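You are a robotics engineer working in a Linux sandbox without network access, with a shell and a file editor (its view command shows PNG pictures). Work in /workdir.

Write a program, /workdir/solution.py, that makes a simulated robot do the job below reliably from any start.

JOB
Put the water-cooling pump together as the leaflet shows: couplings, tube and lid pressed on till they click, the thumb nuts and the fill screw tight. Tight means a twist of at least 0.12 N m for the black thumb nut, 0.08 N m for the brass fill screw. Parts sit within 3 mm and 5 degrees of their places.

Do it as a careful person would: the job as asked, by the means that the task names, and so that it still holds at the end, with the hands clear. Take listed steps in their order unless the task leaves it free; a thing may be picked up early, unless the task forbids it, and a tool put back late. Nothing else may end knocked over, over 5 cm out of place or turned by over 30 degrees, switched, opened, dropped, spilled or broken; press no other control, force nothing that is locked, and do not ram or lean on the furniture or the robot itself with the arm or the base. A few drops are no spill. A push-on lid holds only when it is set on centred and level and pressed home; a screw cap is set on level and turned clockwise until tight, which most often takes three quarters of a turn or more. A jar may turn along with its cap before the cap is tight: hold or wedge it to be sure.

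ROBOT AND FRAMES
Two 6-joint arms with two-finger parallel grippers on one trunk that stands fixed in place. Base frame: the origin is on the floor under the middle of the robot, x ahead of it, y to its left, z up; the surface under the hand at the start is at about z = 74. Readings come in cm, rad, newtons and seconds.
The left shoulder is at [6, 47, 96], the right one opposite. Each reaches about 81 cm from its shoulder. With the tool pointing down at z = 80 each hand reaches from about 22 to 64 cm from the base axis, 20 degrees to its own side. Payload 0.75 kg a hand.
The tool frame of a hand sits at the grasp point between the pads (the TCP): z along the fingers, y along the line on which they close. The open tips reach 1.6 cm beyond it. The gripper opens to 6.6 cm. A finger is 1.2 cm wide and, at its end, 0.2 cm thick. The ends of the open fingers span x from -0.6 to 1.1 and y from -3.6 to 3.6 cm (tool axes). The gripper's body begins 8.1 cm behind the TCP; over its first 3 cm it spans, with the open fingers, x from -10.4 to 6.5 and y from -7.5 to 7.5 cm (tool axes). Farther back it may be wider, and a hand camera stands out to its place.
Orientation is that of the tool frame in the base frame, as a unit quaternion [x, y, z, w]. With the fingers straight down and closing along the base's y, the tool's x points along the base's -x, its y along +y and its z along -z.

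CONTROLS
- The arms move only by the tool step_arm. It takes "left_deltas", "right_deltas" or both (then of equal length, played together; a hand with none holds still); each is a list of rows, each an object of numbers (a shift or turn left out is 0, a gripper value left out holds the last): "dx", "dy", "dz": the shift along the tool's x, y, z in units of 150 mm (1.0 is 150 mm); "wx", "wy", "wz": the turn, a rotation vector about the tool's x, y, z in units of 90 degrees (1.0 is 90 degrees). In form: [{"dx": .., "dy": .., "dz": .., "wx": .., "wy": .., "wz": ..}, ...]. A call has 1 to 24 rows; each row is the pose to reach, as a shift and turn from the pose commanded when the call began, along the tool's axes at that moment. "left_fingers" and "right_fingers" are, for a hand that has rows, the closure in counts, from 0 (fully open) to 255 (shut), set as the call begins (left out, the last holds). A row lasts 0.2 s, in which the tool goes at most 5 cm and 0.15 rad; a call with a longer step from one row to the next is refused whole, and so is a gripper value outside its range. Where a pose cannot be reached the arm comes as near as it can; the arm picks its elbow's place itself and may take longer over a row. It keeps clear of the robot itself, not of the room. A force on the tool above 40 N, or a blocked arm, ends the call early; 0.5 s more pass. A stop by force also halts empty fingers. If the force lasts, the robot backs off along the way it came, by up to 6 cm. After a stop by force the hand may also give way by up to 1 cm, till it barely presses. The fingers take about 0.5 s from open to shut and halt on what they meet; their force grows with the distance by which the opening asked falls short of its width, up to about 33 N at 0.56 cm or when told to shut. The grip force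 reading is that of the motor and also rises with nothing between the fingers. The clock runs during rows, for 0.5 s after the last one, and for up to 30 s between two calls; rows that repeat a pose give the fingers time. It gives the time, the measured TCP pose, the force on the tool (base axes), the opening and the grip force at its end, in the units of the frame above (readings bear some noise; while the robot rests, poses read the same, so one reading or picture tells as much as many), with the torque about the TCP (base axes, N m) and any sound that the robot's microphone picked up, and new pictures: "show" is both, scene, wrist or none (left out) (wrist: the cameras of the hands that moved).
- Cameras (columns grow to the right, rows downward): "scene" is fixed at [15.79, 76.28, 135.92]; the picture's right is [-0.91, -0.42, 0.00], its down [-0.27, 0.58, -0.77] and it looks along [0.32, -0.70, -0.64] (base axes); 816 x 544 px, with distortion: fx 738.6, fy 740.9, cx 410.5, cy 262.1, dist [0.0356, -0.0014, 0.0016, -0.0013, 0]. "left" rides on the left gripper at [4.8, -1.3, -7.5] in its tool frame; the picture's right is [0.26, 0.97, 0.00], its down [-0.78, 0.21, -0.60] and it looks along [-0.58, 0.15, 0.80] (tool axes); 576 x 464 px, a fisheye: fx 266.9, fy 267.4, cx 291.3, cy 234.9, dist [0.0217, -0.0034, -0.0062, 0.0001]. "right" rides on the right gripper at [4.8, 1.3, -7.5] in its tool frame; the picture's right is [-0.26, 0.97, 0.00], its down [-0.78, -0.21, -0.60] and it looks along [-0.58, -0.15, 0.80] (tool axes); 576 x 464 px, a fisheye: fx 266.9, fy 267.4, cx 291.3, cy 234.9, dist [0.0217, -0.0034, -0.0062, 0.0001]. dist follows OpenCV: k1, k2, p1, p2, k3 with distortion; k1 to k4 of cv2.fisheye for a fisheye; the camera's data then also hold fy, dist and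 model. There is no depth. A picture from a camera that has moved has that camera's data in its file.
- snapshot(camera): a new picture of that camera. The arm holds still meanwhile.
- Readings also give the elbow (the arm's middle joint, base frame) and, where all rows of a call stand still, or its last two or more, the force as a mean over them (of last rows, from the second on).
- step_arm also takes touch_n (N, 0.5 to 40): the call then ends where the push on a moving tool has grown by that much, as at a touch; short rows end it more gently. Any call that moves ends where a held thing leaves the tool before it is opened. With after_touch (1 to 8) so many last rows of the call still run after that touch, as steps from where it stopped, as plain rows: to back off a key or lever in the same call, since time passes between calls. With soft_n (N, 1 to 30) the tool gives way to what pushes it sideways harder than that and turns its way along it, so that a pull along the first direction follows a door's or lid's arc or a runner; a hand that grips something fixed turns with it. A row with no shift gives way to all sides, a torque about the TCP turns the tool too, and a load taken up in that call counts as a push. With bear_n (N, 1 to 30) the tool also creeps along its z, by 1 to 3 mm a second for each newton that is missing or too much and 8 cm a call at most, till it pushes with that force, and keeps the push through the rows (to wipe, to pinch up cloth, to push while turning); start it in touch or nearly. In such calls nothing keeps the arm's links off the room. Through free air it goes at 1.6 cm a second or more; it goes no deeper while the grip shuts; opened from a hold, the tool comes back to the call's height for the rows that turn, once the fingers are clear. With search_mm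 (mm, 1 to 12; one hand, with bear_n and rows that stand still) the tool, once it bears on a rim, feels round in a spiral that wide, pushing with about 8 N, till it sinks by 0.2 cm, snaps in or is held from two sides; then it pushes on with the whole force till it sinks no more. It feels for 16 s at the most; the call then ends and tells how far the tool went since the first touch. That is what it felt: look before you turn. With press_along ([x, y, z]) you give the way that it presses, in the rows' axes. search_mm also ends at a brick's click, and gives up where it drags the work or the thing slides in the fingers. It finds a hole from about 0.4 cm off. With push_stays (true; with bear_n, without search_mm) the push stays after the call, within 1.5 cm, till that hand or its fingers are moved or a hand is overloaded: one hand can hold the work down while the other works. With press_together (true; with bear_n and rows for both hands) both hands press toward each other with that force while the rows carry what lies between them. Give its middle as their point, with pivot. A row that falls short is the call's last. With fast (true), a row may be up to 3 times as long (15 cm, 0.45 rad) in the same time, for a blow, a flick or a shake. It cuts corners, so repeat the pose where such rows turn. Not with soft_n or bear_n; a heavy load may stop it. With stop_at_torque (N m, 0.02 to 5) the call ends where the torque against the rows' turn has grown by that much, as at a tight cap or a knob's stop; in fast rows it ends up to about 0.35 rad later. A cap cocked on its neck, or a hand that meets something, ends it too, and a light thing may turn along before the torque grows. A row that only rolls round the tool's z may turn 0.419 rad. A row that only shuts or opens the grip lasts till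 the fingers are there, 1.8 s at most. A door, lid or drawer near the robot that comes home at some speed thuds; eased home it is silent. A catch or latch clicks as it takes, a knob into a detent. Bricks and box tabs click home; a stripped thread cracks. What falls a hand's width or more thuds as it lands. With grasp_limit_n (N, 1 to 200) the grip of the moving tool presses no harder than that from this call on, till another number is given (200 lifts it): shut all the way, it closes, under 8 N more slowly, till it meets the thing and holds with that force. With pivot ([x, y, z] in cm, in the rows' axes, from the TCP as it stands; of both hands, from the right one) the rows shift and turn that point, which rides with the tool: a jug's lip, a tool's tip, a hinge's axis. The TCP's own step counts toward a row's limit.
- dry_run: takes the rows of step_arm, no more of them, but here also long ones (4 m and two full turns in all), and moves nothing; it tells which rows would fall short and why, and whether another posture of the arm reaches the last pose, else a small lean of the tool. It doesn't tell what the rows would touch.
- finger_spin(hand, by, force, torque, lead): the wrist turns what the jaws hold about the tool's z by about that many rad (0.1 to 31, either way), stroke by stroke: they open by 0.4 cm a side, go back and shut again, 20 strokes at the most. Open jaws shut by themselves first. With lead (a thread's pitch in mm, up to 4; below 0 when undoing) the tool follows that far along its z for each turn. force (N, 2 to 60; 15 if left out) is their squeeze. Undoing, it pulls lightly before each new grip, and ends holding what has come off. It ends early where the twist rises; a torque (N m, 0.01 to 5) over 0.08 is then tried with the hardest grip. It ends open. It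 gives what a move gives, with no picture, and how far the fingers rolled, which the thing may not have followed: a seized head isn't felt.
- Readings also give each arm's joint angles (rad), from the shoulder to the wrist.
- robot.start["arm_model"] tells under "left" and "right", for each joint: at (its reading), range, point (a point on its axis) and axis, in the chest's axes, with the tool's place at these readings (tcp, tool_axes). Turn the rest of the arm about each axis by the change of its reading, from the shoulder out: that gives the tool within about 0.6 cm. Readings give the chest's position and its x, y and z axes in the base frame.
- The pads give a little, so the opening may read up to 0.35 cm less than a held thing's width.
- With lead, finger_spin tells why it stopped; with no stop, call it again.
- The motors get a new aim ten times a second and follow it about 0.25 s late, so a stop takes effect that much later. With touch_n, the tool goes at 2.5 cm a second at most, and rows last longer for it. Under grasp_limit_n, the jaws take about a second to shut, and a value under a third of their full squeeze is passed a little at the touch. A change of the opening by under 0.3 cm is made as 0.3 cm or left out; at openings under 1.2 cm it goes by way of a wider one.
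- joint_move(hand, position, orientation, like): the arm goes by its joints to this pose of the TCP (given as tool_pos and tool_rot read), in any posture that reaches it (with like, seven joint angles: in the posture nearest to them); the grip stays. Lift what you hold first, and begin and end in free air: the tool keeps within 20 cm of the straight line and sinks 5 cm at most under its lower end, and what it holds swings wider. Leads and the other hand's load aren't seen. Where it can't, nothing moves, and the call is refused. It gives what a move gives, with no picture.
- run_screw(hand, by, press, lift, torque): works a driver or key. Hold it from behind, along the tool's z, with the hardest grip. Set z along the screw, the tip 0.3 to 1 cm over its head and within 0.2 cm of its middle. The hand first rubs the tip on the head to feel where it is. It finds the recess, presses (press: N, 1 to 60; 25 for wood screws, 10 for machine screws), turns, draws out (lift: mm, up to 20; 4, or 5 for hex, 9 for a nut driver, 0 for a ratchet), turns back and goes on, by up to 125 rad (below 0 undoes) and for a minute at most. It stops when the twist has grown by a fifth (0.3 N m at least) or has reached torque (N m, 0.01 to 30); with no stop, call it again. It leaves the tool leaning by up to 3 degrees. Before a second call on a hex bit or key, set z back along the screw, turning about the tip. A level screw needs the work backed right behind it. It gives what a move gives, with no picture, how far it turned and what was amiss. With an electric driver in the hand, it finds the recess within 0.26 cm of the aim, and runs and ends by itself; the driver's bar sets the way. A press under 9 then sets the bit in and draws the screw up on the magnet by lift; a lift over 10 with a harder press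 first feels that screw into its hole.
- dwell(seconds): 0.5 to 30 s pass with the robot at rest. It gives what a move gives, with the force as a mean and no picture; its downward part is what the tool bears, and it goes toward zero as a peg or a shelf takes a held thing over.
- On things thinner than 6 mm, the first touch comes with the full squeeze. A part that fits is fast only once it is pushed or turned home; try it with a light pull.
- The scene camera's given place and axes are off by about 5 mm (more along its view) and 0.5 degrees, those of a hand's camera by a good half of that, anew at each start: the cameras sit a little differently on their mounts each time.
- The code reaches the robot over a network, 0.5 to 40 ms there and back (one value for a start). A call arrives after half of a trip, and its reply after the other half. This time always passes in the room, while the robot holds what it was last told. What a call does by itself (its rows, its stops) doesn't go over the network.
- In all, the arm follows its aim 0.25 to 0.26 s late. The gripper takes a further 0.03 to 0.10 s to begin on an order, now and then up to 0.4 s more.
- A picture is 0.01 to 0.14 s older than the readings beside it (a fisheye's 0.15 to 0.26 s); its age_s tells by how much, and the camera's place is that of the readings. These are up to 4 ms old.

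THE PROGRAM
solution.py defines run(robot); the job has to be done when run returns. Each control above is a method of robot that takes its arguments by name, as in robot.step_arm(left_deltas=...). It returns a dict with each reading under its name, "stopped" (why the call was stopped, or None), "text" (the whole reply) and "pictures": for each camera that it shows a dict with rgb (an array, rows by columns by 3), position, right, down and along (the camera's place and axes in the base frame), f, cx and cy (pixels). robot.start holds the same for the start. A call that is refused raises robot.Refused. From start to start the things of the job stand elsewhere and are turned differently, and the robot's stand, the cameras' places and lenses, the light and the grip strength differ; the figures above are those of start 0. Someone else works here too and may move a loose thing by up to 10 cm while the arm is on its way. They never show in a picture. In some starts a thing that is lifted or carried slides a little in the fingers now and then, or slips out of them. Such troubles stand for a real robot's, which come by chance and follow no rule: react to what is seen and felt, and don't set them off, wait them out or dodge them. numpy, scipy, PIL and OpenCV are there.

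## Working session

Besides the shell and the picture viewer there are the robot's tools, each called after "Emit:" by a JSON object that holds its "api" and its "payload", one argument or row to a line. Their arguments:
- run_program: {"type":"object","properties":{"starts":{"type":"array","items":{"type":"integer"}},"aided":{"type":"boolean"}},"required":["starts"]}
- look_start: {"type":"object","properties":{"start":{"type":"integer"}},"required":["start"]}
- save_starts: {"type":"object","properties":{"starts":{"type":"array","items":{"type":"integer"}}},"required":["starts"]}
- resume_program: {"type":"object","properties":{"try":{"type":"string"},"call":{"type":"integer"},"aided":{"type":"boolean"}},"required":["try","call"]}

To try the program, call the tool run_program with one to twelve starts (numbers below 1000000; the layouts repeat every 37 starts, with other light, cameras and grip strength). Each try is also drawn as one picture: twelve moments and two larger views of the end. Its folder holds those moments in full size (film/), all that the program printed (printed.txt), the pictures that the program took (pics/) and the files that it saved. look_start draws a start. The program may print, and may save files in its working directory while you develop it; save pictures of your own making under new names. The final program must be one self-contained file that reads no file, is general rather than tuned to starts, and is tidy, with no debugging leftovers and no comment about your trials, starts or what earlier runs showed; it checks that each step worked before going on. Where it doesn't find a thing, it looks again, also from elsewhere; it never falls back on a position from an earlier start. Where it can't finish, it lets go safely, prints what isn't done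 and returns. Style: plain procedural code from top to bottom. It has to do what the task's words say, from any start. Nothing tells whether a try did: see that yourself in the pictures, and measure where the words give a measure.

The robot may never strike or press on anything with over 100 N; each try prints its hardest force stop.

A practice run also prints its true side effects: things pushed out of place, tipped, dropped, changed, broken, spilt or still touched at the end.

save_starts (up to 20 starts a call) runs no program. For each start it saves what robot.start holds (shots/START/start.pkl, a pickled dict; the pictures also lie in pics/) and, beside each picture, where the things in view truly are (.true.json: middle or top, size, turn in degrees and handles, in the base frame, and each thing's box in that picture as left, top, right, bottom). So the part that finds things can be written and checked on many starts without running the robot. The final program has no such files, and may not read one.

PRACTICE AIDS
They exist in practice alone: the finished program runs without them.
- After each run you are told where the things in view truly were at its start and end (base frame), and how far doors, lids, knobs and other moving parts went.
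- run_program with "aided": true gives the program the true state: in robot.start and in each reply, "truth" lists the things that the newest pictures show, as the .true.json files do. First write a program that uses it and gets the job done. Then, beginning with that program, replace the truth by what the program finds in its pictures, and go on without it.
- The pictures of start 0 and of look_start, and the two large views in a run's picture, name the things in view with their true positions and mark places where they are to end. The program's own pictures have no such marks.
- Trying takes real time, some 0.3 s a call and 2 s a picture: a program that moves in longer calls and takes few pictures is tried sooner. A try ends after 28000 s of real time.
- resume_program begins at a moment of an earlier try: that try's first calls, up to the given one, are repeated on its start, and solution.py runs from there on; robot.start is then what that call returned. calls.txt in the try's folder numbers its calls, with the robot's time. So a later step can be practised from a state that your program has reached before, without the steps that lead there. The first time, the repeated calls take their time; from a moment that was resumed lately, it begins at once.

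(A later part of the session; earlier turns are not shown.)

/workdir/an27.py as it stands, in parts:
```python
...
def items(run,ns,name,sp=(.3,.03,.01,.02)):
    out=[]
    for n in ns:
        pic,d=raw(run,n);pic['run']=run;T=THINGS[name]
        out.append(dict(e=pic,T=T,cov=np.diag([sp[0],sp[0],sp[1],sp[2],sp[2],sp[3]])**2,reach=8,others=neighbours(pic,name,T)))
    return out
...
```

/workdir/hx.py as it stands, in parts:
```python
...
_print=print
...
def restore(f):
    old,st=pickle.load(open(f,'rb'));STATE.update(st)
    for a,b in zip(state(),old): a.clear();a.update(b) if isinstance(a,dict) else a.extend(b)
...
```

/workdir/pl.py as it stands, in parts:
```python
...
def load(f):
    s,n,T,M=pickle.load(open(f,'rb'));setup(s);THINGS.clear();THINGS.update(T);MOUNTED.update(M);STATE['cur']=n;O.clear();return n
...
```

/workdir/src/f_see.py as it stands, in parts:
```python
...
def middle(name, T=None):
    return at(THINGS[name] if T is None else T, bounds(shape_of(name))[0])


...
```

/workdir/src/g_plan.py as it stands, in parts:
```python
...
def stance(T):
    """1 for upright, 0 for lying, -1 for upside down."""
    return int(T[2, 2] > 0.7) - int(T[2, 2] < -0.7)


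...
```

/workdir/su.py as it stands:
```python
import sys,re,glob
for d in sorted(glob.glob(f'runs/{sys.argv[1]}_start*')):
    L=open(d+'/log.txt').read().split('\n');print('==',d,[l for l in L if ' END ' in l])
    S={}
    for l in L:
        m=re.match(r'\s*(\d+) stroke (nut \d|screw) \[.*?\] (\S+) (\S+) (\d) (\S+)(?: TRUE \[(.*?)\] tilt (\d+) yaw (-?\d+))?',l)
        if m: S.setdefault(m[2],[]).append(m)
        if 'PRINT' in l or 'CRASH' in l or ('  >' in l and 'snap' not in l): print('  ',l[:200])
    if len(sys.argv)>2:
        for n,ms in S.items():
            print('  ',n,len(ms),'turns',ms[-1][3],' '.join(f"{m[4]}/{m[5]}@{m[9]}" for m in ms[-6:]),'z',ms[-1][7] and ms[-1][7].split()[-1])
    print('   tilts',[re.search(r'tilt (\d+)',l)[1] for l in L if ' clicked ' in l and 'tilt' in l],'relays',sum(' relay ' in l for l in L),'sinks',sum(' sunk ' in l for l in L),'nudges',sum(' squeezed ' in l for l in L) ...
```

Emit:
{"api": "run_program", "payload": {
  "starts": [162,165,169,170,171,172,174,176,177,181,183,184],
  "aided": true
}}

```text
start 162: the program ran to its end; ended at 2146 s after 1289 calls; force stops 0; side effects: none; picture: runs/054_start162/film.png
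truly, at the start (base frame, cm): pump body middle [48.8, -2.6, 77.4], turned -178.0 degrees; orange impeller middle [43.2, 28.5, 75.1], turned -62.0 degrees; red seal ring middle [26.0, 18.1, 75.5], turned -69.0 degrees; white pump top middle [43.1, 12.1, 75.6], turned -41.0 degrees; blue strainer middle [24.6, -21.4, 76.8], turned 178.0 degrees; black thumb nut middle [32.7, -39.6, 74.7], turned -122.0 degrees; black thumb nut middle [25.2, 3.6, 74.7], turned 1.0 degrees; black thumb nut middle [31.7, -33.8, 74.7], turned -11.0 degrees; black thumb nut middle [35.1, -9.6, 74.7], turned -52.0 degrees; chrome hose coupling middle [27.3, -4.6, 74.9], turned 84.0 degrees; chrome hose coupling middle [44.9, -33.0, 74.9], turned -29.0 degrees; clear reservoir tube middle [24.1, -31.7, 76.3], turned 148.0 degrees; black reservoir lid middle [27.4, -15.2, 75.0], turned 142.0 degrees; brass fill screw middle [36.3, -4.2, 75.0], turned -106.0 degrees; fitting holder middle [36.6, -23.0, 74.7], turned -90.0 degrees; seal holder middle [26.0, 18.1, 74.9], turned -69.0 degrees
truly, at the end (base frame, cm): pump body middle [32.3, -1.6, 77.4], turned -134.0 degrees; white pump top middle [32.3, -1.6, 79.6], turned -134.0 degrees; blue strainer middle [33.5, -0.3, 83.0], turned -7.0 degrees; black thumb nut middle [26.7, -4.7, 80.9], turned 98.0 degrees; black thumb nut middle [37.9, 1.5, 80.9], turned -22.0 degrees; black thumb nut middle [29.4, -7.3, 80.9], turned 179.0 degrees; black thumb nut middle [35.1, 4.1, 80.9], turned 58.0 degrees; chrome hose coupling middle [29.2, -2.7, 81.1], turned 37.0 degrees; chrome hose coupling middle [31.3, -4.8, 81.1], turned -53.0 degrees; clear reservoir tube middle [33.6, -0.3, 84.7], turned 14.0 degrees; black reservoir lid middle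 [33.6, -0.3, 89.5], turned -33.0 degrees; brass fill screw middle [33.6, -0.3, 90.8], turned 92.0 degrees; key switch middle [34.7, -51.9, 75.5], turned -90.0 degrees; key switch middle [38.5, -51.9, 75.5], turned -90.0 degrees; key switch middle [34.7, -55.5, 75.5], turned -90.0 degrees; key switch middle [38.5, -55.5, 75.5], turned -90.0 degrees
13 mounted; 2 mishaps

start 165: the program ran to its end; ended at 2040 s after 1255 calls; force stops 0; side effects: none; picture: runs/054_start165/film.png
truly, at the start (base frame, cm): pump body middle [29.6, -8.6, 77.4], turned 0.0 degrees; orange impeller middle [26.9, 5.8, 75.1], turned -77.0 degrees; red seal ring middle [31.0, 15.1, 75.5], turned -125.0 degrees; white pump top middle [49.9, 17.7, 75.6], turned 104.0 degrees; blue strainer middle [43.0, -22.3, 76.8], turned -129.0 degrees; black thumb nut middle [24.6, -35.9, 74.7], turned -118.0 degrees; black thumb nut middle [32.7, -17.8, 74.7], turned -71.0 degrees; black thumb nut middle [24.2, -18.7, 74.7], turned -118.0 degrees; black thumb nut middle [57.9, -34.5, 74.7], turned 152.0 degrees; chrome hose coupling middle [55.6, -12.0, 74.9], turned -168.0 degrees; chrome hose coupling middle [61.1, -39.7, 74.9], turned 9.0 degrees; clear reservoir tube middle [46.3, 0.1, 76.3], turned 102.0 degrees; black reservoir lid middle [57.2, -18.5, 75.0], turned -170.0 degrees; brass fill screw middle [29.0, -32.6, 75.0], turned -62.0 degrees; seal holder middle [31.0, 15.1, 74.9], turned -125.0 degrees; fitting holder middle [36.6, -33.0, 74.7], turned -90.0 degrees
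truly, at the end (base frame, cm): pump body middle [31.3, -7.2, 77.4], turned -2.0 degrees; white pump top middle [31.3, -7.2, 79.6], turned -2.0 degrees; blue strainer middle [29.5, -7.2, 83.0], turned -153.0 degrees; black thumb nut middle [25.2, -8.9, 80.9], turned 96.0 degrees; black thumb nut middle [37.5, -5.5, 80.9], turned 106.0 degrees; black thumb nut middle [25.3, -5.1, 80.9], turned 110.0 degrees; black thumb nut middle [37.4, -9.3, 80.9], turned 51.0 degrees; chrome hose coupling middle [34.3, -5.8, 81.1], turned 150.0 degrees; chrome hose coupling middle [34.3, -8.8, 81.1], turned 119.0 degrees; clear reservoir tube middle [29.5, -7.1, 84.7], turned 178.0 degrees; black reservoir lid middle [29.5, -7.1, 89.5], turned -153.0 degrees; brass fill screw middle [29.5, -7.1, 90.8], turned 164.0 degrees; fitting holder middle [36.6, -33.0, 74.7], turned -90.0 degrees; key switch middle [34.7, -61.9, 75.5], turned -90.0 degrees; key switch middle [38.5, -61.9, 75.5], turned -90.0 degrees; key switch middle [34.7, -65.5, 75.5], turned -90.0 degrees
13 mounted; 1 mishaps

start 169: the program ran to its end; ended at 2415 s after 1156 calls; force stops 0; side effects: none; picture: runs/054_start169/film.png
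truly, at the start (base frame, cm): pump body middle [43.5, 32.8, 77.4], turned 43.0 degrees; orange impeller middle [29.8, 19.5, 75.1], turned -84.0 degrees; red seal ring middle [22.1, 24.3, 75.5], turned -77.0 degrees; white pump top middle [24.2, 4.3, 75.6], turned -89.0 degrees; blue strainer middle [36.7, 14.3, 76.8], turned 76.0 degrees; black thumb nut middle [37.3, 0.9, 74.7], turned -127.0 degrees; black thumb nut middle [24.1, 32.4, 74.7], turned 86.0 degrees; black thumb nut middle [18.9, -9.4, 74.7], turned -95.0 degrees; black thumb nut middle [20.9, -17.1, 74.7], turned -139.0 degrees; chrome hose coupling middle [50.2, -22.6, 74.9], turned -77.0 degrees; chrome hose coupling middle [36.9, -12.9, 74.9], turned 160.0 degrees; clear reservoir tube middle [48.9, 5.9, 76.3], turned 137.0 degrees; black reservoir lid middle [41.0, -6.7, 75.0], turned 15.0 degrees; brass fill screw middle [30.0, -29.6, 75.0], turned -171.0 degrees; fitting holder middle [31.6, -13.0, 74.7], turned -90.0 degrees; seal holder middle [22.1, 24.3, 74.9], turned -77.0 degrees
truly, at the end (base frame, cm): pump body middle [41.7, 34.2, 77.4], turned 54.0 degrees; white pump top middle [41.7, 34.3, 79.6], turned 54.0 degrees; blue strainer middle [36.7, 14.3, 76.8], turned 76.0 degrees; black thumb nut middle [43.8, 40.3, 80.9], turned 77.0 degrees; black thumb nut middle [39.6, 28.2, 80.9], turned -125.0 degrees; black thumb nut middle [46.8, 38.0, 80.9], turned 6.0 degrees; chrome hose coupling middle [50.2, -22.6, 74.9], turned -77.0 degrees; chrome hose coupling middle [36.9, -12.9, 74.9], turned 160.0 degrees; clear reservoir tube middle [48.9, 5.9, 76.3], turned 137.0 degrees; black reservoir lid middle [41.0, -6.7, 75.0], turned 15.0 degrees; brass fill screw middle [30.0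, -29.6, 75.0], turned -171.0 degrees; fitting holder middle [31.6, -13.0, 74.7], turned -90.0 degrees; seal holder middle [22.1, 24.3, 74.9], turned -77.0 degrees; leaflet middle [67.7, 11.4, 87.3], turned -83.0 degrees; key switch middle [33.5, -41.9, 75.5], turned -90.0 degrees; key switch middle [29.7, -41.9, 75.5], turned -90.0 degrees
n run
    assemble()
    ~~~~~~~~^^
  File "/workdir/src/i_job.py", line 453, in assemble
    mark(name)
    ~~~~^^^^^^
  File "/workdir/hx.py", line 72, in mark
    if len(LAST.get('msgs',[]))>=LIMIT['mishaps'] or LAST['t']>LIMIT['t']: raise RuntimeError('dev guard')
                                                                           ^^^^^^^^^^^^^^^^^^^^^^^^^^^^^^^
RuntimeError: dev guard

6 mounted; 11 mishaps

start 170: the program ran to its end; ended at 2057 s after 1225 calls; force stops 0; side effects: none; picture: runs/054_start170/film.png
truly, at the start (base frame, cm): pump body middle [46.2, 0.9, 77.4], turned 162.0 degrees; orange impeller middle [27.7, -7.1, 75.1], turned -21.0 degrees; red seal ring middle [33.2, 29.8, 75.5], turned -90.0 degrees; white pump top middle [38.9, 14.2, 75.6], turned 7.0 degrees; blue strainer middle [46.3, -34.9, 76.8], turned 33.0 degrees; black thumb nut middle [32.6, -10.9, 74.7], turned -103.0 degrees; black thumb nut middle [30.1, -33.8, 74.7], turned 126.0 degrees; black thumb nut middle [25.5, -12.3, 74.7], turned -116.0 degrees; black thumb nut middle [44.8, -27.6, 74.7], turned -165.0 degrees; chrome hose coupling middle [29.4, 6.8, 74.9], turned 144.0 degrees; chrome hose coupling middle [42.5, -22.9, 74.9], turned -148.0 degrees; clear reservoir tube middle [56.3, -38.0, 76.3], turned -45.0 degrees; black reservoir lid middle [50.6, -14.2, 75.0], turned -153.0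 degrees; brass fill screw middle [24.4, -28.0, 75.0], turned 119.0 degrees; fitting holder middle [36.6, -23.0, 74.7], turned -90.0 degrees; seal holder middle [33.2, 29.8, 74.9], turned -90.0 degrees
truly, at the end (base frame, cm): pump body middle [32.0, -2.1, 77.4], turned 139.0 degrees; white pump top middle [32.0, -2.1, 79.6], turned 139.0 degrees; blue strainer middle [33.4, -3.2, 83.0], turned 140.0 degrees; black thumb nut middle [26.1, 0.4, 80.9], turned -126.0 degrees; black thumb nut middle [28.6, 3.3, 80.9], turned -60.0 degrees; black thumb nut middle [35.4, -7.5, 80.9], turned 49.0 degrees; black thumb nut middle [37.9, -4.6, 80.9], turned 9.0 degrees; chrome hose coupling middle [28.8, -1.3, 81.1], turned 37.0 degrees; chrome hose coupling middle [30.7, 1.0, 81.2], turned 32.0 degrees; clear reservoir tube middle [33.4, -3.2, 84.7], turned -142.0 degrees; black reservoir lid middle [33.4, -3.2, 89.5], turned -122.0 degrees; brass fill screw middle [33.4, -3.2, 90.8], turned 12.0 degrees; key switch middle [34.7, -51.9, 75.5], turned -90.0 degrees; key switch middle [38.5, -51.9, 75.5], turned -90.0 degrees; key switch middle [34.7, -55.5, 75.5], turned -90.0 degrees; seal holder middle [33.2, 29.8, 74.9], turned -90.0 degrees
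13 mounted; 1 mishaps

start 171: the program ran to its end; ended at 2275 s after 1394 calls; force stops 0; side effects: none; picture: runs/054_start171/film.png
truly, at the start (base frame, cm): pump body middle [50.2, -7.0, 77.4], turned -4.0 degrees; orange impeller middle [32.8, -18.2, 75.1], turned 174.0 degrees; red seal ring middle [30.2, 14.3, 75.5], turned -83.0 degrees; white pump top middle [45.0, 19.4, 75.6], turned 89.0 degrees; blue strainer middle [61.0, -24.5, 76.8], turned 107.0 degrees; black thumb nut middle [42.3, 4.0, 74.7], turned -141.0 degrees; black thumb nut middle [35.9, -3.5, 74.7], turned 179.0 degrees; black thumb nut middle [27.9, -24.8, 74.7], turned 34.0 degrees; black thumb nut middle [27.4, -6.4, 74.7], turned 114.0 degrees; chrome hose coupling middle [50.4, -20.0, 74.9], turned -49.0 degrees; chrome hose coupling middle [37.9, 10.3, 74.9], turned 57.0 degrees; clear reservoir tube middle [29.4, -38.2, 76.3], turned -89.0 degrees; black reservoir lid middle [53.8, -29.7, 75.0], turned -85.0 degrees; brass fill screw middle [50.7, -39.7, 75.0], turned 102.0 degrees; seal holder middle [30.2, 14.3, 74.9], turned -83.0 degrees; fitting holder middle [41.6, -28.0, 74.7], turned -90.0 degrees
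truly, at the end (base frame, cm): pump body middle [31.6, -7.0, 77.4], turned -81.0 degrees; white pump top middle [31.6, -7.1, 79.6], turned -81.0 degrees; blue strainer middle [31.3, -5.3, 83.0], turned -143.0 degrees; black thumb nut middle [34.4, -12.8, 80.9], turned -53.0 degrees; black thumb nut middle [28.9, -1.3, 80.9], turned 135.0 degrees; black thumb nut middle [30.7, -13.4, 80.9], turned -159.0 degrees; black thumb nut middle [32.6, -0.7, 80.9], turned -94.0 degrees; chrome hose coupling middle [30.6, -10.3, 81.1], turned 147.0 degrees; chrome hose coupling middle [33.6, -9.8, 81.1], turned 145.0 degrees; clear reservoir tube middle [31.3, -5.3, 84.7], turned 45.0 degrees; black reservoir lid middle [31.3, -5.3, 89.5], turned 152.0 degrees; brass fill screw middle [31.3, -5.3, 90.8], turned -15.0 degrees; key switch middle [39.7, -56.9, 75.5], turned -90.0 degrees; key switch middle [39.7, -60.5, 75.5], turned -90.0 degrees; key switch middle [43.5, -56.9, 75.5], turned -90.0 degrees; fitting holder middle [41.6, -28.0, 74.7], turned -90.0 degrees
13 mounted; 1 mishaps

start 172: the program ran to its end; ended at 2112 s after 1276 calls; force stops 0; side effects: none; picture: runs/054_start172/film.png
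truly, at the start (base frame, cm): pump body middle [41.5, 14.1, 77.4], turned -98.0 degrees; orange impeller middle [51.9, 1.5, 75.1], turned -88.0 degrees; red seal ring middle [37.5, 35.8, 75.5], turned -78.0 degrees; white pump top middle [52.7, 29.5, 75.6], turned -90.0 degrees; blue strainer middle [27.4, 19.8, 76.8], turned 141.0 degrees; black thumb nut middle [51.6, -7.3, 74.7], turned 130.0 degrees; black thumb nut middle [42.7, -20.3, 74.7], turned -132.0 degrees; black thumb nut middle [27.7, -19.5, 74.7], turned 73.0 degrees; black thumb nut middle [44.4, -12.9, 74.7], turned 178.0 degrees; chrome hose coupling middle [43.3, 0.9, 74.9], turned 146.0 degrees; chrome hose coupling middle [52.6, 15.3, 74.9], turned 150.0 degrees; clear reservoir tube middle [33.4, -28.4, 76.3], turned 75.0 degrees; black reservoir lid middle [49.0, -22.4, 75.0], turned -61.0 degrees; brass fill screw middle [27.8, 6.6, 75.0], turned -55.0 degrees; fitting holder middle [36.6, -13.0, 74.7], turned -90.0 degrees; seal holder middle [37.5, 35.8, 74.9], turned -78.0 degrees
truly, at the end (base frame, cm): pump body middle [39.1, 14.8, 77.4], turned -102.0 degrees; white pump top middle [39.1, 14.8, 79.6], turned -102.0 degrees; blue strainer middle [39.5, 16.6, 83.0], turned 92.0 degrees; black thumb nut middle [38.5, 21.2, 80.9], turned -16.0 degrees; black thumb nut middle [39.7, 8.4, 80.9], turned 45.0 degrees; black thumb nut middle [42.2, 20.4, 80.9], turned -155.0 degrees; black thumb nut middle [36.0, 9.2, 80.9], turned -68.0 degrees; chrome hose coupling middle [37.0, 12.2, 81.2], turned -57.0 degrees; chrome hose coupling middle [40.0, 11.6, 81.1], turned -103.0 degrees; clear reservoir tube middle [39.5, 16.6, 84.7], turned 168.0 degrees; black reservoir lid middle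 [39.5, 16.6, 89.5], turned -86.0 degrees; brass fill screw middle [39.5, 16.6, 90.8], turned -179.0 degrees; key switch middle [34.7, -41.9, 75.5], turned -90.0 degrees; key switch middle [34.7, -45.5, 75.5], turned -90.0 degrees; key switch middle [34.7, -49.1, 75.5], turned -90.0 degrees; key switch middle [38.5, -41.9, 75.5], turned -90.0 degrees
13 mounted; 1 mishaps

start 174: the program ran to its end; ended at 2074 s after 1251 calls; force stops 0; side effects: none; picture: runs/054_start174/film.png
truly, at the start (base frame, cm): pump body middle [46.4, -2.3, 77.4], turned -91.0 degrees; orange impeller middle [35.8, 15.9, 75.1], turned -88.0 degrees; red seal ring middle [34.1, 24.2, 75.5], turned -74.0 degrees; white pump top middle [50.8, 15.6, 75.6], turned -94.0 degrees; blue strainer middle [32.2, -30.9, 76.8], turned -81.0 degrees; black thumb nut middle [32.1, -19.6, 74.7], turned 14.0 degrees; black thumb nut middle [37.0, -6.2, 74.7], turned -56.0 degrees; black thumb nut middle [40.2, 8.8, 74.7], turned 145.0 degrees; black thumb nut middle [56.3, -25.4, 74.7], turned 58.0 degrees; chrome hose coupling middle [49.3, -20.2, 74.9], turned 78.0 degrees; chrome hose coupling middle [31.9, 10.2, 74.9], turned 138.0 degrees; clear reservoir tube middle [29.0, -6.0, 76.3], turned -178.0 degrees; black reservoir lid middle [56.1, -13.6, 75.0], turned 167.0 degrees; brass fill screw middle [38.5, -35.5, 75.0], turned -116.0 degrees; seal holder middle [34.1, 24.2, 74.9], turned -74.0 degrees; fitting holder middle [41.6, -23.0, 74.7], turned -90.0 degrees
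truly, at the end (base frame, cm): pump body middle [33.8, -4.3, 77.4], turned -100.0 degrees; white pump top middle [33.8, -4.3, 79.6], turned -100.0 degrees; blue strainer middle [34.1, -2.5, 83.0], turned 159.0 degrees; black thumb nut middle [34.5, -10.6, 80.9], turned -158.0 degrees; black thumb nut middle [30.8, -9.9, 80.9], turned 93.0 degrees; black thumb nut middle [33.0, 2.1, 80.9], turned -65.0 degrees; black thumb nut middle [36.7, 1.4, 80.9], turned -140.0 degrees; chrome hose coupling middle [31.8, -7.1, 81.1], turned -39.0 degrees; chrome hose coupling middle [34.7, -7.6, 81.2], turned 91.0 degrees; clear reservoir tube middle [34.1, -2.6, 84.7], turned -66.0 degrees; black reservoir lid middle [34.1, -2.6, 89.5], turned 4.0 degrees; brass fill screw middle [34.1, -2.6, 90.8], turned 153.0 degrees; key switch middle [39.7, -51.9, 75.5], turned -90.0 degrees; key switch middle [43.5, -51.9, 75.5], turned -90.0 degrees; switch holder middle [41.6, -55.5, 74.6], turned -90.0 degrees; seal holder middle [34.1, 24.2, 74.9], turned -74.0 degrees
13 mounted; 0 mishaps

start 176: the program ran to its end; ended at 2175 s after 1254 calls; force stops 0; side effects: none; picture: runs/054_start176/film.png
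truly, at the start (base frame, cm): pump body middle [54.8, 12.7, 77.4], turned -151.0 degrees; orange impeller middle [41.8, 33.1, 75.1], turned -71.0 degrees; red seal ring middle [43.1, 41.7, 75.5], turned -82.0 degrees; white pump top middle [32.0, 19.5, 75.6], turned 60.0 degrees; blue strainer middle [49.7, -13.9, 76.8], turned -170.0 degrees; black thumb nut middle [54.8, -20.8, 74.7], turned 41.0 degrees; black thumb nut middle [29.9, -11.2, 74.7], turned 78.0 degrees; black thumb nut middle [61.6, 1.4, 74.7], turned -87.0 degrees; black thumb nut middle [34.3, -17.2, 74.7], turned 133.0 degrees; chrome hose coupling middle [58.7, -11.5, 74.9], turned 63.0 degrees; chrome hose coupling middle [35.9, 0.9, 74.9], turned 52.0 degrees; clear reservoir tube middle [51.2, -3.0, 76.3], turned -85.0 degrees; black reservoir lid middle [35.6, -29.1, 75.0], turned -90.0 degrees; brass fill screw middle [48.4, -22.4, 75.0], turned -174.0 degrees; fitting holder middle [41.6, -13.0, 74.7], turned -90.0 degrees; seal holder middle [43.1, 41.7, 74.9], turned -82.0 degrees
truly, at the end (base frame, cm): pump body middle [45.3, 22.6, 77.4], turned -143.0 degrees; white pump top middle [45.4, 22.6, 79.6], turned -143.0 degrees; black thumb nut middle [49.1, 27.7, 80.9], turned -84.0 degrees; black thumb nut middle [39.3, 20.4, 80.9], turned -74.0 degrees; black thumb nut middle [51.4, 24.7, 80.9], turned -154.0 degrees; black thumb nut middle [41.6, 17.4, 80.9], turned -40.0 degrees; chrome hose coupling middle [42.1, 22.0, 81.1], turned -57.0 degrees; chrome hose coupling middle [43.9, 19.6, 81.2], turned -62.0 degrees; clear reservoir tube middle [46.8, 23.6, 84.7], turned 65.0 degrees; black reservoir lid middle [46.8, 23.6, 89.5], turned 165.0 degrees; brass fill screw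 middle [46.8, 23.6, 90.8], turned 106.0 degrees; key switch middle [39.7, -41.9, 75.5], turned -90.0 degrees; key switch middle [39.7, -45.5, 75.5], turned -90.0 degrees; key switch middle [39.7, -49.1, 75.5], turned -90.0 degrees; key switch middle [43.5, -41.9, 75.5], turned -90.0 degrees; switch holder middle [41.6, -45.5, 74.6], turned -90.0 degrees
13 mounted; 0 mishaps

start 177: the program ran to its end; ended at 2340 s after 1381 calls; force stops 0; side effects: none; picture: runs/054_start177/film.png
truly, at the start (base frame, cm): pump body middle [46.8, 21.1, 77.4], turned 101.0 degrees; orange impeller middle [50.6, 4.3, 75.1], turned -19.0 degrees; red seal ring middle [34.4, 30.4, 75.5], turned -75.0 degrees; white pump top middle [34.3, 13.8, 75.6], turned -96.0 degrees; blue strainer middle [31.7, -11.0, 76.8], turned -4.0 degrees; black thumb nut middle [24.5, 1.5, 74.7], turned 114.0 degrees; black thumb nut middle [40.2, -31.1, 74.7], turned -106.0 degrees; black thumb nut middle [30.6, -23.5, 74.7], turned -129.0 degrees; black thumb nut middle [34.4, -31.3, 74.7], turned 14.0 degrees; chrome hose coupling middle [51.0, -34.6, 74.9], turned 65.0 degrees; chrome hose coupling middle [25.3, -13.1, 74.9], turned -153.0 degrees; clear reservoir tube middle [34.6, -1.0, 76.3], turned 20.0 degrees; black reservoir lid middle [45.0, -22.1, 75.0], turned -26.0 degrees; brass fill screw middle [63.0, -23.9, 75.0], turned -80.0 degrees; fitting holder middle [36.6, -18.0, 74.7], turned -90.0 degrees; seal holder middle [34.4, 30.4, 74.9], turned -75.0 degrees
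truly, at the end (base frame, cm): pump body middle [43.1, 20.3, 77.4], turned 83.0 degrees; white pump top middle [43.1, 20.3, 79.6], turned 83.0 degrees; blue strainer middle [42.9, 18.5, 83.0], turned 141.0 degrees; black thumb nut middle [45.7, 26.1, 80.9], turned -112.0 degrees; black thumb nut middle [44.2, 14.0, 80.9], turned 86.0 degrees; black thumb nut middle [41.9, 26.6, 80.9], turned 61.0 degrees; black thumb nut middle [40.5, 14.5, 80.9], turned 160.0 degrees; chrome hose coupling middle [42.0, 23.4, 81.1], turned -93.0 degrees; chrome hose coupling middle [44.9, 23.1, 81.2], turned 77.0 degrees; clear reservoir tube middle [42.9, 18.5, 84.7], turned 7.0 degrees; black reservoir lid middle [42.9, 18.5, 89.5], turned -170.0 degrees; brass fill screw middle [42.9, 18.5, 90.8], turned -177.0 degrees; key switch middle [34.7, -46.9, 75.5], turned -90.0 degrees; key switch middle [34.7, -50.5, 75.5], turned -90.0 degrees; key switch middle [38.5, -46.9, 75.5], turned -90.0 degrees; key switch middle [34.7, -54.1, 75.5], turned -90.0 degrees
13 mounted; 2 mishaps

start 181: the program ran to its end; ended at 2020 s after 1234 calls; force stops 0; side effects: none; picture: runs/054_start181/film.png
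truly, at the start (base frame, cm): pump body middle [50.3, 1.1, 77.4], turned -88.0 degrees; orange impeller middle [49.7, 16.0, 75.1], turned 61.0 degrees; red seal ring middle [47.1, 29.4, 75.5], turned -104.0 degrees; white pump top middle [63.4, 25.5, 75.6], turned -37.0 degrees; blue strainer middle [61.9, -18.3, 76.8], turned 133.0 degrees; black thumb nut middle [36.0, 14.8, 74.7], turned 121.0 degrees; black thumb nut middle [58.3, 12.6, 74.7], turned 31.0 degrees; black thumb nut middle [63.6, -32.2, 74.7], turned -49.0 degrees; black thumb nut middle [34.3, 9.3, 74.7], turned 51.0 degrees; chrome hose coupling middle [43.3, 16.9, 74.9], turned -126.0 degrees; chrome hose coupling middle [41.5, -19.1, 74.9], turned 175.0 degrees; clear reservoir tube middle [37.9, -4.6, 76.3], turned -173.0 degrees; black reservoir lid middle [31.9, -28.0, 75.0], turned -129.0 degrees; brass fill screw middle [58.6, -34.7, 75.0], turned -28.0 degrees; fitting holder middle [45.0, -19.1, 74.7], turned -87.0 degrees; seal holder middle [47.1, 29.4, 74.9], turned -104.0 degrees
truly, at the end (base frame, cm): pump body middle [43.5, 14.9, 77.4], turned -91.0 degrees; white pump top middle [43.5, 15.0, 79.6], turned -91.0 degrees; blue strainer middle [43.6, 16.8, 83.0], turned 135.0 degrees; black thumb nut middle [45.3, 8.8, 80.9], turned -84.0 degrees; black thumb nut middle [41.5, 8.8, 80.9], turned 147.0 degrees; black thumb nut middle [45.5, 21.0, 80.9], turned -177.0 degrees; black thumb nut middle [41.7, 21.0, 80.9], turned -114.0 degrees; chrome hose coupling middle [45.0, 12.0, 81.2], turned -120.0 degrees; chrome hose coupling middle [42.0, 12.0, 81.2], turned -136.0 degrees; clear reservoir tube middle [43.6, 16.8, 84.7], turned 71.0 degrees; black reservoir lid middle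 [43.6, 16.8, 89.5], turned -96.0 degrees; brass fill screw middle [43.6, 16.8, 90.8], turned -97.0 degrees; key switch middle [44.7, -46.9, 75.5], turned -90.0 degrees; key switch middle [44.7, -50.5, 75.5], turned -90.0 degrees; key switch middle [44.7, -54.1, 75.5], turned -90.0 degrees; key switch middle [48.5, -46.9, 75.5], turned -90.0 degrees
13 mounted; 0 mishaps

start 183: the program ran to its end; ended at 2149 s after 1279 calls; force stops 0; side effects: none; picture: runs/054_start183/film.png
truly, at the start (base frame, cm): pump body middle [45.1, 10.5, 77.4], turned -158.0 degrees; orange impeller middle [25.5, 27.1, 75.1], turned 162.0 degrees; red seal ring middle [27.8, 38.8, 75.5], turned -90.0 degrees; white pump top middle [52.5, 28.3, 75.6], turned -146.0 degrees; blue strainer middle [32.2, 11.3, 76.8], turned -150.0 degrees; black thumb nut middle [24.4, -6.2, 74.7], turned -28.0 degrees; black thumb nut middle [42.4, 25.3, 74.7], turned -69.0 degrees; black thumb nut middle [53.4, -19.4, 74.7], turned 92.0 degrees; black thumb nut middle [59.4, -11.1, 74.7], turned -48.0 degrees; chrome hose coupling middle [23.4, 6.9, 74.9], turned 150.0 degrees; chrome hose coupling middle [52.2, -3.8, 74.9], turned -31.0 degrees; clear reservoir tube middle [58.3, -1.2, 76.3], turned -179.0 degrees; black reservoir lid middle [27.0, -14.6, 75.0], turned 38.0 degrees; brass fill screw middle [29.6, 15.8, 75.0], turned 173.0 degrees; fitting holder middle [36.6, -8.0, 74.7], turned -90.0 degrees; seal holder middle [27.8, 38.8, 74.9], turned -90.0 degrees
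truly, at the end (base frame, cm): pump body middle [41.8, 17.1, 77.4], turned -174.0 degrees; white pump top middle [41.8, 17.2, 79.6], turned -174.0 degrees; blue strainer middle [43.6, 17.3, 83.0], turned 151.0 degrees; black thumb nut middle [48.0, 15.9, 80.9], turned 103.0 degrees; black thumb nut middle [35.9, 14.6, 80.9], turned 70.0 degrees; black thumb nut middle [47.6, 19.7, 80.9], turned 7.0 degrees; black thumb nut middle [35.5, 18.4, 80.9], turned 166.0 degrees; chrome hose coupling middle [39.0, 15.3, 81.1], turned 57.0 degrees; chrome hose coupling middle [38.7, 18.3, 81.2], turned 29.0 degrees; clear reservoir tube middle [43.6, 17.4, 84.7], turned -24.0 degrees; black reservoir lid middle [43.6, 17.4, 89.5], turned -148.0 degrees; brass fill screw middle [43.6, 17.4, 90.8], turned 161.0 degrees; key switch middle [34.7, -44.1, 75.5], turned -90.0 degrees; key switch middle [34.7, -40.5, 75.5], turned -90.0 degrees; seal holder middle [27.8, 38.8, 74.9], turned -90.0 degrees; key switch middle [34.7, -36.9, 75.5], turned -90.0 degrees
13 mounted; 1 mishaps

start 184: the program ran to its end; ended at 2161 s after 1327 calls; force stops 0; side effects: none; picture: runs/054_start184/film.png
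truly, at the start (base frame, cm): pump body middle [53.8, 26.5, 77.4], turned 104.0 degrees; orange impeller middle [32.5, 34.1, 75.1], turned 141.0 degrees; red seal ring middle [38.8, 44.6, 75.5], turned -97.0 degrees; white pump top middle [53.0, 44.5, 75.6], turned 60.0 degrees; blue strainer middle [45.7, 6.1, 76.8], turned -65.0 degrees; black thumb nut middle [49.2, -10.5, 74.7], turned -67.0 degrees; black thumb nut middle [28.7, 13.7, 74.7], turned 43.0 degrees; black thumb nut middle [41.8, 24.6, 74.7], turned -29.0 degrees; black thumb nut middle [42.7, 19.4, 74.7], turned 131.0 degrees; chrome hose coupling middle [31.1, 22.3, 74.9], turned -6.0 degrees; chrome hose coupling middle [31.2, 18.0, 74.9], turned -178.0 degrees; clear reservoir tube middle [31.2, 5.2, 76.3], turned 102.0 degrees; black reservoir lid middle [32.3, -8.2, 75.0], turned 166.0 degrees; brass fill screw middle [43.6, 13.9, 75.0], turned -43.0 degrees; fitting holder middle [41.6, -8.0, 74.7], turned -90.0 degrees; seal holder middle [38.8, 44.6, 74.9], turned -97.0 degrees
truly, at the end (base frame, cm): pump body middle [46.5, 23.7, 77.4], turned 94.0 degrees; white pump top middle [46.4, 23.7, 79.6], turned 94.0 degrees; blue strainer middle [46.5, 21.9, 83.0], turned 64.0 degrees; black thumb nut middle [45.0, 17.4, 80.9], turned 92.0 degrees; black thumb nut middle [47.9, 29.9, 80.9], turned -125.0 degrees; black thumb nut middle [44.1, 29.6, 80.9], turned 137.0 degrees; black thumb nut middle [48.8, 17.7, 80.9], turned -100.0 degrees; chrome hose coupling middle [44.7, 26.6, 81.1], turned 86.0 degrees; chrome hose coupling middle [47.7, 26.8, 81.1], turned 15.0 degrees; clear reservoir tube middle [46.6, 21.9, 84.7], turned -74.0 degrees; black reservoir lid middle [46.6, 21.9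, 89.5], turned 3.0 degrees; brass fill screw middle [46.6, 21.9, 90.8], turned -160.0 degrees; key switch middle [39.7, -44.1, 75.5], turned -90.0 degrees; key switch middle [39.7, -40.5, 75.5], turned -90.0 degrees; seal holder middle [38.8, 44.6, 74.9], turned -97.0 degrees; key switch middle [39.7, -36.9, 75.5], turned -90.0 degrees
13 mounted; 2 mishaps
```

```bash
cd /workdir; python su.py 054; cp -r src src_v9
```

```text
== runs/054_start162 ['1289 END t 2146.3 cpu 87.46']
    695 PRINT nut 4: the nut 4 has slid in the fingers
    747 PRINT nut 4: the nut 4 is not on its thread
   1289 PRINT The pump is assembled.
   tilts ['1', '0', '0', '0'] relays 6 sinks 14 nudges 0
== runs/054_start165 ['1255 END t 2040.2 cpu 102.18']
   1113   > ['stopped in row 6 (right hand): the held thing left the tool; the commanded pose is now the measured one']
   1113 PRINT lid: stopped in row 6 (right hand): the held thing left the tool; the commanded pose is now the measured one
   1255 PRINT The pump is assembled.
   tilts ['1', '1', '0', '0'] relays 5 sinks 21 nudges 0
== runs/054_start169 ['1156 END t 2415.0 cpu 178.66']
     50 PRINT impeller: the impeller is not where it was
    105   > ['stopped in row 4 (left hand): the held thing left the tool; the commanded pose is now the measured one']
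    105 PRINT ring: stopped in row 4 (left hand): the held thing left the tool; the commanded pose is now the measured one
    142 PRINT ring: the hand can't take the ring to its seat
    149 PRINT ring: the ring lies a little elsewhere
    155 PRINT ring: the ring is not where it was
    657 PRINT nut 4: the nut 4 can't be grasped
    744 PRINT nut 4: the nut 4 is nowhere to be seen
    827 PRINT nut 4: the nut 4 is nowhere to be seen
    912 PRINT nut 4: the nut 4 is nowhere to be seen
    994 PRINT nut 4: the nut 4 is nowhere to be seen
   1077 PRINT nut 4: the nut 4 is nowhere to be seen
   1154 PRINT nut 4: the nut 4 is nowhere to be seen
   1156 CRASH Traceback (most recent call last):
   tilts [] relays 4 sinks 6 nudges 0
== runs/054_start170 ['1225 END t 2056.8 cpu 85.79']
    257 PRINT nut 1: the nut 1 is not on its thread
   1225 PRINT The pump is assembled.
   tilts ['1', '2', '0', '0'] relays 7 sinks 14 nudges 1
== runs/054_start171 ['1394 END t 2275.4 cpu 93.89']
   1063 PRINT coupling 2: the coupling 2 has slid in the fingers
   1394 PRINT The pump is assembled.
   tilts ['1', '5', '6', '4', '1', '0', '0'] relays 8 sinks 17 nudges 0
== runs/054_start172 ['1276 END t 2112.0 cpu 92.39']
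    170 PRINT nut 1: the nut 1 is not where it was
   1276 PRINT The pump is assembled.
   tilts ['1', '2', '0', '0'] relays 12 sinks 14 nudges 0
== runs/054_start174 ['1251 END t 2073.8 cpu 106.59']
   1251 PRINT The pump is assembled.
   tilts ['1', '1', '0', '0'] relays 8 sinks 17 nudges 0
== runs/054_start176 ['1254 END t 2174.9 cpu 86.38']
   1254 PRINT The pump is assembled.
   tilts ['1', '0', '0', '0'] relays 11 sinks 14 nudges 0
== runs/054_start177 ['1381 END t 2340.5 cpu 108.43']
    116   > ['stopped in row 3 (left hand): the held thing left the tool; the commanded pose is now the measured one']
    116 PRINT ring: stopped in row 3 (left hand): the held thing left the tool; the commanded pose is now the measured one
    161   > ['stopped in row 5 (left hand): the held thing left the tool; the commanded pose is now the measured one']
    161 PRINT top: stopped in row 5 (left hand): the held thing left the tool; the commanded pose is now the measured one
   1381 PRINT The pump is assembled.
   tilts ['1', '2', '0', '0'] relays 13 sinks 13 nudges 0
== runs/054_start181 ['1234 END t 2019.8 cpu 94.13']
   1234 PRINT The pump is assembled.
   tilts ['2', '2', '0', '0'] relays 9 sinks 13 nudges 0
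== runs/054_start183 ['1279 END t 2149.4 cpu 88.54']
    477   > ["right hand out of reach, approached as far as the arm can: row 3 (row 3: the arm would meet the robot's body; short by 0.3 cm and 0.0 rad)"]
    478   > ["right hand out of reach, approached as far as the arm can: row 1 (row 1: the arm would meet the robot's body; short by 1.2 cm and 0.017 rad)"]
    479   > ["right hand out of reach, approached as far as the arm can: row 1 (row 1: the arm would meet the robot's body; short by 1.2 cm and 0.0 rad)"]
    480   > ["right hand out of reach, approached as far as the arm can: row 1 (row 1: the arm would meet the robot's body; short by 0.4 cm and 0.0 rad)"]
    679 PRINT nut 4: the nut 4 has slid in the fingers
   1279 PRINT The pump is assembled.
   tilts ['1', '1', '0', '0'] relays 9 sinks 14 nudges 1
== runs/054_start184 ['1327 END t 2161.3 cpu 87.37']
    118   > ['heard: thud', 'stopped in row 6 (left hand): the held thing left the tool; the commanded pose is now the measured one']
    118 PRINT ring: stopped in row 6 (left hand): the held thing left the tool; the commanded pose is now the measured one
    963 PRINT coupling 2: the coupling 2 is not where it was
   1327 PRINT The pump is assembled.
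   tilts ['1', '12', '4', '1', '0', '0'] relays 9 sinks 16 nudges 1
```

```bash
cd /workdir && awk '/===== nut 4/{f=1} f' runs/054_start169/log.txt | grep -v " seen " | cut -c1-220 | head -90
```

```text
 648 ===== nut 4 t 1151.2 cpu 71.54
 657 PRINT nut 4: the nut 4 can't be grasped
 659 ===== nut 4 t 1155.8 cpu 72.66
 744 PRINT nut 4: the nut 4 is nowhere to be seen
 746 ===== nut 4 t 1382.5 cpu 93.63
 827 PRINT nut 4: the nut 4 is nowhere to be seen
 829 ===== nut 4 t 1592.8 cpu 111.68
 912 PRINT nut 4: the nut 4 is nowhere to be seen
 914 ===== nut 4 t 1805.2 cpu 129.3
 994 PRINT nut 4: the nut 4 is nowhere to be seen
 996 ===== nut 4 t 2013.5 cpu 146.59
1077 PRINT nut 4: the nut 4 is nowhere to be seen
1079 ===== nut 4 t 2223.2 cpu 162.76
1154 PRINT nut 4: the nut 4 is nowhere to be seen
1156 CRASH Traceback (most recent call last):
  File "/workdir/hx.py", line 87, in main
    else: run(robot)
          ~~~^^^^^^^
  File "/workdir/src/i_job.py", line 481, in run
    assemble()
    ~~~~~~~~^^
  File "/workdir/src/i_job.py", line 453, in assemble
    mark(name)
    ~~~~^^^^^^
  File "/workdir/hx.py", line 72, in mark
    if len(LAST.get('msgs',[]))>=LIMIT['mishaps'] or LAST['t']>LIMIT['t']: raise RuntimeError('dev guard')
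                                                                           ^^^^^^^^^^^^^^^^^^^^^^^^^^^^^^^
RuntimeError: dev guard

1156 END t 2415.0 cpu 178.66
```

```bash
cd /workdir && grep "seen nut\|relay\|bring\|pump [lr]" runs/054_start169/log.txt | cut -c1-200 | head -60; python - <<'E'
from hx import *
import hx
P=lambda *a:hx._print(*a,flush=True)
restore(glob.glob('runs/054_start169/ck/648_*')[0])
for n,T in THINGS.items(): P(n,middle(n),stance(T))
L=pickle.load(open('runs/054_start169/logs.pkl','rb'))[0]
last=None
for d in L:
    c=[(t['centre'],t['tilt']) for t in d['truth'] or [] if 'nut' in t['name'] and t['centre'][2]<78 and t['centre'][0]<23 and t['centre'][1]<0]
    if c and c!=last: P(d['n'],c);last=c
E
```

```text
  44 seen nut 1 0.94 [37.67  0.85 74.7 ] [-0.  0.  1.]
  44 seen nut 1 0.93 [37.67  0.85 74.7 ] [-0. -0.  1.]
  44 seen nut 1 0.92 [37.67  0.85 74.7 ] [-0. -0.  1.]
  44 seen nut 1 0.92 [37.67  0.86 74.7 ] [-0. -0.  1.]
  44 seen nut 1 0.9 [24.47 32.37 74.7 ] [-0.  0.  1.]
  44 seen nut 1 0.9 [24.48 32.38 74.7 ] [-0.  0.  1.]
  44 seen nut 1 0.88 [24.47 32.37 74.7 ] [-0.  0.  1.]
  44 seen nut 1 0.85 [ 20.98 -16.9   74.7 ] [ 0. -0.  1.]
  44 seen nut 1 0.85 [ 20.99 -16.9   74.7 ] [-0. -0.  1.]
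  44 seen nut 1 0.85 [ 20.98 -16.9   74.7 ] [-0. -0.  1.]
  44 seen nut 1 0.78 [19.14 -9.2  74.7 ] [-0. -0.  1.]
  44 seen nut 1 0.43 [45.48  3.79 74.7 ] [ 0. -0.  1.]
  44 seen nut 1 0.12 [45.55  1.68 74.7 ] [0. 0. 1.]
  45 bring impeller left [30.49 19.19 77.35]
  61 bring impeller left [25.46 16.77 77.35]
  92 bring ring left [22.83 22.04 77.01]
 117 bring ring left [29.25 27.02 75.68]
 145 relay ring left [44.69 18.23 76.  ] 0 0 [57.12 43.99 75.59]
 152 relay ring left [48.81 18.16 75.87] 35 0 [57. 44. 74.]
 166 bring ring left [48.11 19.01 75.68]
 202 relay top left [24.83  5.86 78.05] 0 0 [27. 10. 74.]
 227 bring top left [26.96 10.12 76.19]
 260 bring nut 1 left [37.77  0.68 76.  ]
 372 bring nut 2 left [24.66 32.32 76.  ]
 503 relay nut 3 right [ 21.7  -16.9   75.86] -20 0 [27.  8. 74.]
 527 bring nut 3 left [27.09  7.82 76.05]
 682 seen nut 4 0.61 [19.19 -9.3  74.7 ] [0. 0. 1.]
 682 seen nut 4 0.63 [19.19 -9.3  74.7 ] [-0. -0. -1.]
 682 seen nut 4 0.44 [19.3  -9.38 74.78] [ 0.83  0.55 -0.  ]
 682 seen nut 4 0.61 [19.19 -9.3  74.7 ] [0. 0. 1.]
 682 seen nut 4 0.59 [19.2  -9.32 74.7 ] [-0. -0.  1.]
 682 seen nut 4 0.63 [19.2 -9.3 74.7] [ 0.  0. -1.]
 682 seen nut 4 0.63 [19.19 -9.3  74.7 ] [-0. -0. -1.]
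 682 seen nut 4 0.5 [19.28 -9.39 74.78] [ 0.71  0.71 -0.  ]
 682 seen nut 4 0.44 [19.3  -9.38 74.78] [ 0.83  0.55 -0.  ]
 682 seen nut 4 0.62 [19.26 -9.31 74.86] [ 0.01 -0.02  1.  ]
 682 seen nut 4 0.63 [19.25 -9.3  74.84] [-0.    0.01 -1.  ]
 682 seen nut 4 0.59 [19.27 -9.32 74.84] [-0.    0.01 -1.  ]
 682 seen nut 4 0.41 [19.26 -9.33 75.34] [ 0.39 -0.51  0.77]
 682 seen nut 4 0.42 [19.38 -9.36 75.25] [-0.53 -0.46 -0.71]
 682 seen nut 4 0.0 [37.01 30.42 81.28] [-0.  0.  1.]
 713 seen nut 4 0.61 [19.19 -9.3  74.7 ] [0. 0. 1.]
 713 seen nut 4 0.63 [19.19 -9.3  74.7 ] [-0. -0. -1.]
 713 seen nut 4 0.44 [19.3  -9.38 74.78] [ 0.83  0.55 -0.  ]
 713 seen nut 4 0.61 [19.19 -9.3  74.7 ] [0. 0. 1.]
 713 seen nut 4 0.59 [19.2  -9.32 74.7 ] [-0. -0.  1.]
 713 seen nut 4 0.63 [19.2 -9.3 74.7] [ 0.  0. -1.]
 713 seen nut 4 0.63 [19.19 -9.3  74.7 ] [-0. -0. -1.]
 713 seen nut 4 0.5 [19.28 -9.39 74.78] [ 0.71  0.71 -0.  ]
 713 seen nut 4 0.44 [19.3  -9.38 74.78] [ 0.83  0.55 -0.  ]
 713 seen nut 4 0.62 [19.26 -9.31 74.86] [ 0.01 -0.02  1.  ]
 713 seen nut 4 0.63 [19.25 -9.3  74.84] [-0.    0.01 -1.  ]
 713 seen nut 4 0.59 [19.27 -9.32 74.84] [-0.    0.01 -1.  ]
 713 seen nut 4 0.41 [19.26 -9.33 75.34] [ 0.39 -0.51  0.77]
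 713 seen nut 4 0.42 [19.38 -9.36 75.25] [-0.53 -0.46 -0.71]
 713 seen nut 4 0.31 [36.52 30.45 81.28] [-0.  0.  1.]
 713 seen nut 4 0.31 [22.79 48.11 75.44] [-0.04 -0.59 -0.81]
 744 seen nut 4 0.61 [19.19 -9.3  74.7 ] [0. 0. 1.]
 744 seen nut 4 0.63 [19.19 -9.3  74.7 ] [-0. -0. -1.]
 744 seen nut 4 0.44 [19.3  -9.38 74.78] [ 0.83  0.55 -0.  ]
body [42.16 34.2  77.85] 1
fitting holder [ 31.76 -12.96  74.66] 1
lid [41.32 -6.79 75.04] 1
seal holder [22.51 24.3  74.9 ] 1
screw [ 29.87 -29.59  75.  ] 1
strainer [37.11 14.13 76.76] 1
nut 4 [19.14 -9.2  74.7 ] 1
tube [49.4   5.72 76.42] 0
coupling 1 [ 50.25 -22.92  74.85] 0
coupling 2 [ 36.94 -13.19  74.85] 0
3 [([18.9, -9.4, 74.7], 0), ([20.9, -17.1, 74.7], 0)]
514 [([18.9, -9.4, 74.7], 0), ([20.9, -17.2, 77.8], 0)]
526 [([18.9, -9.4, 74.7], 0)]
```

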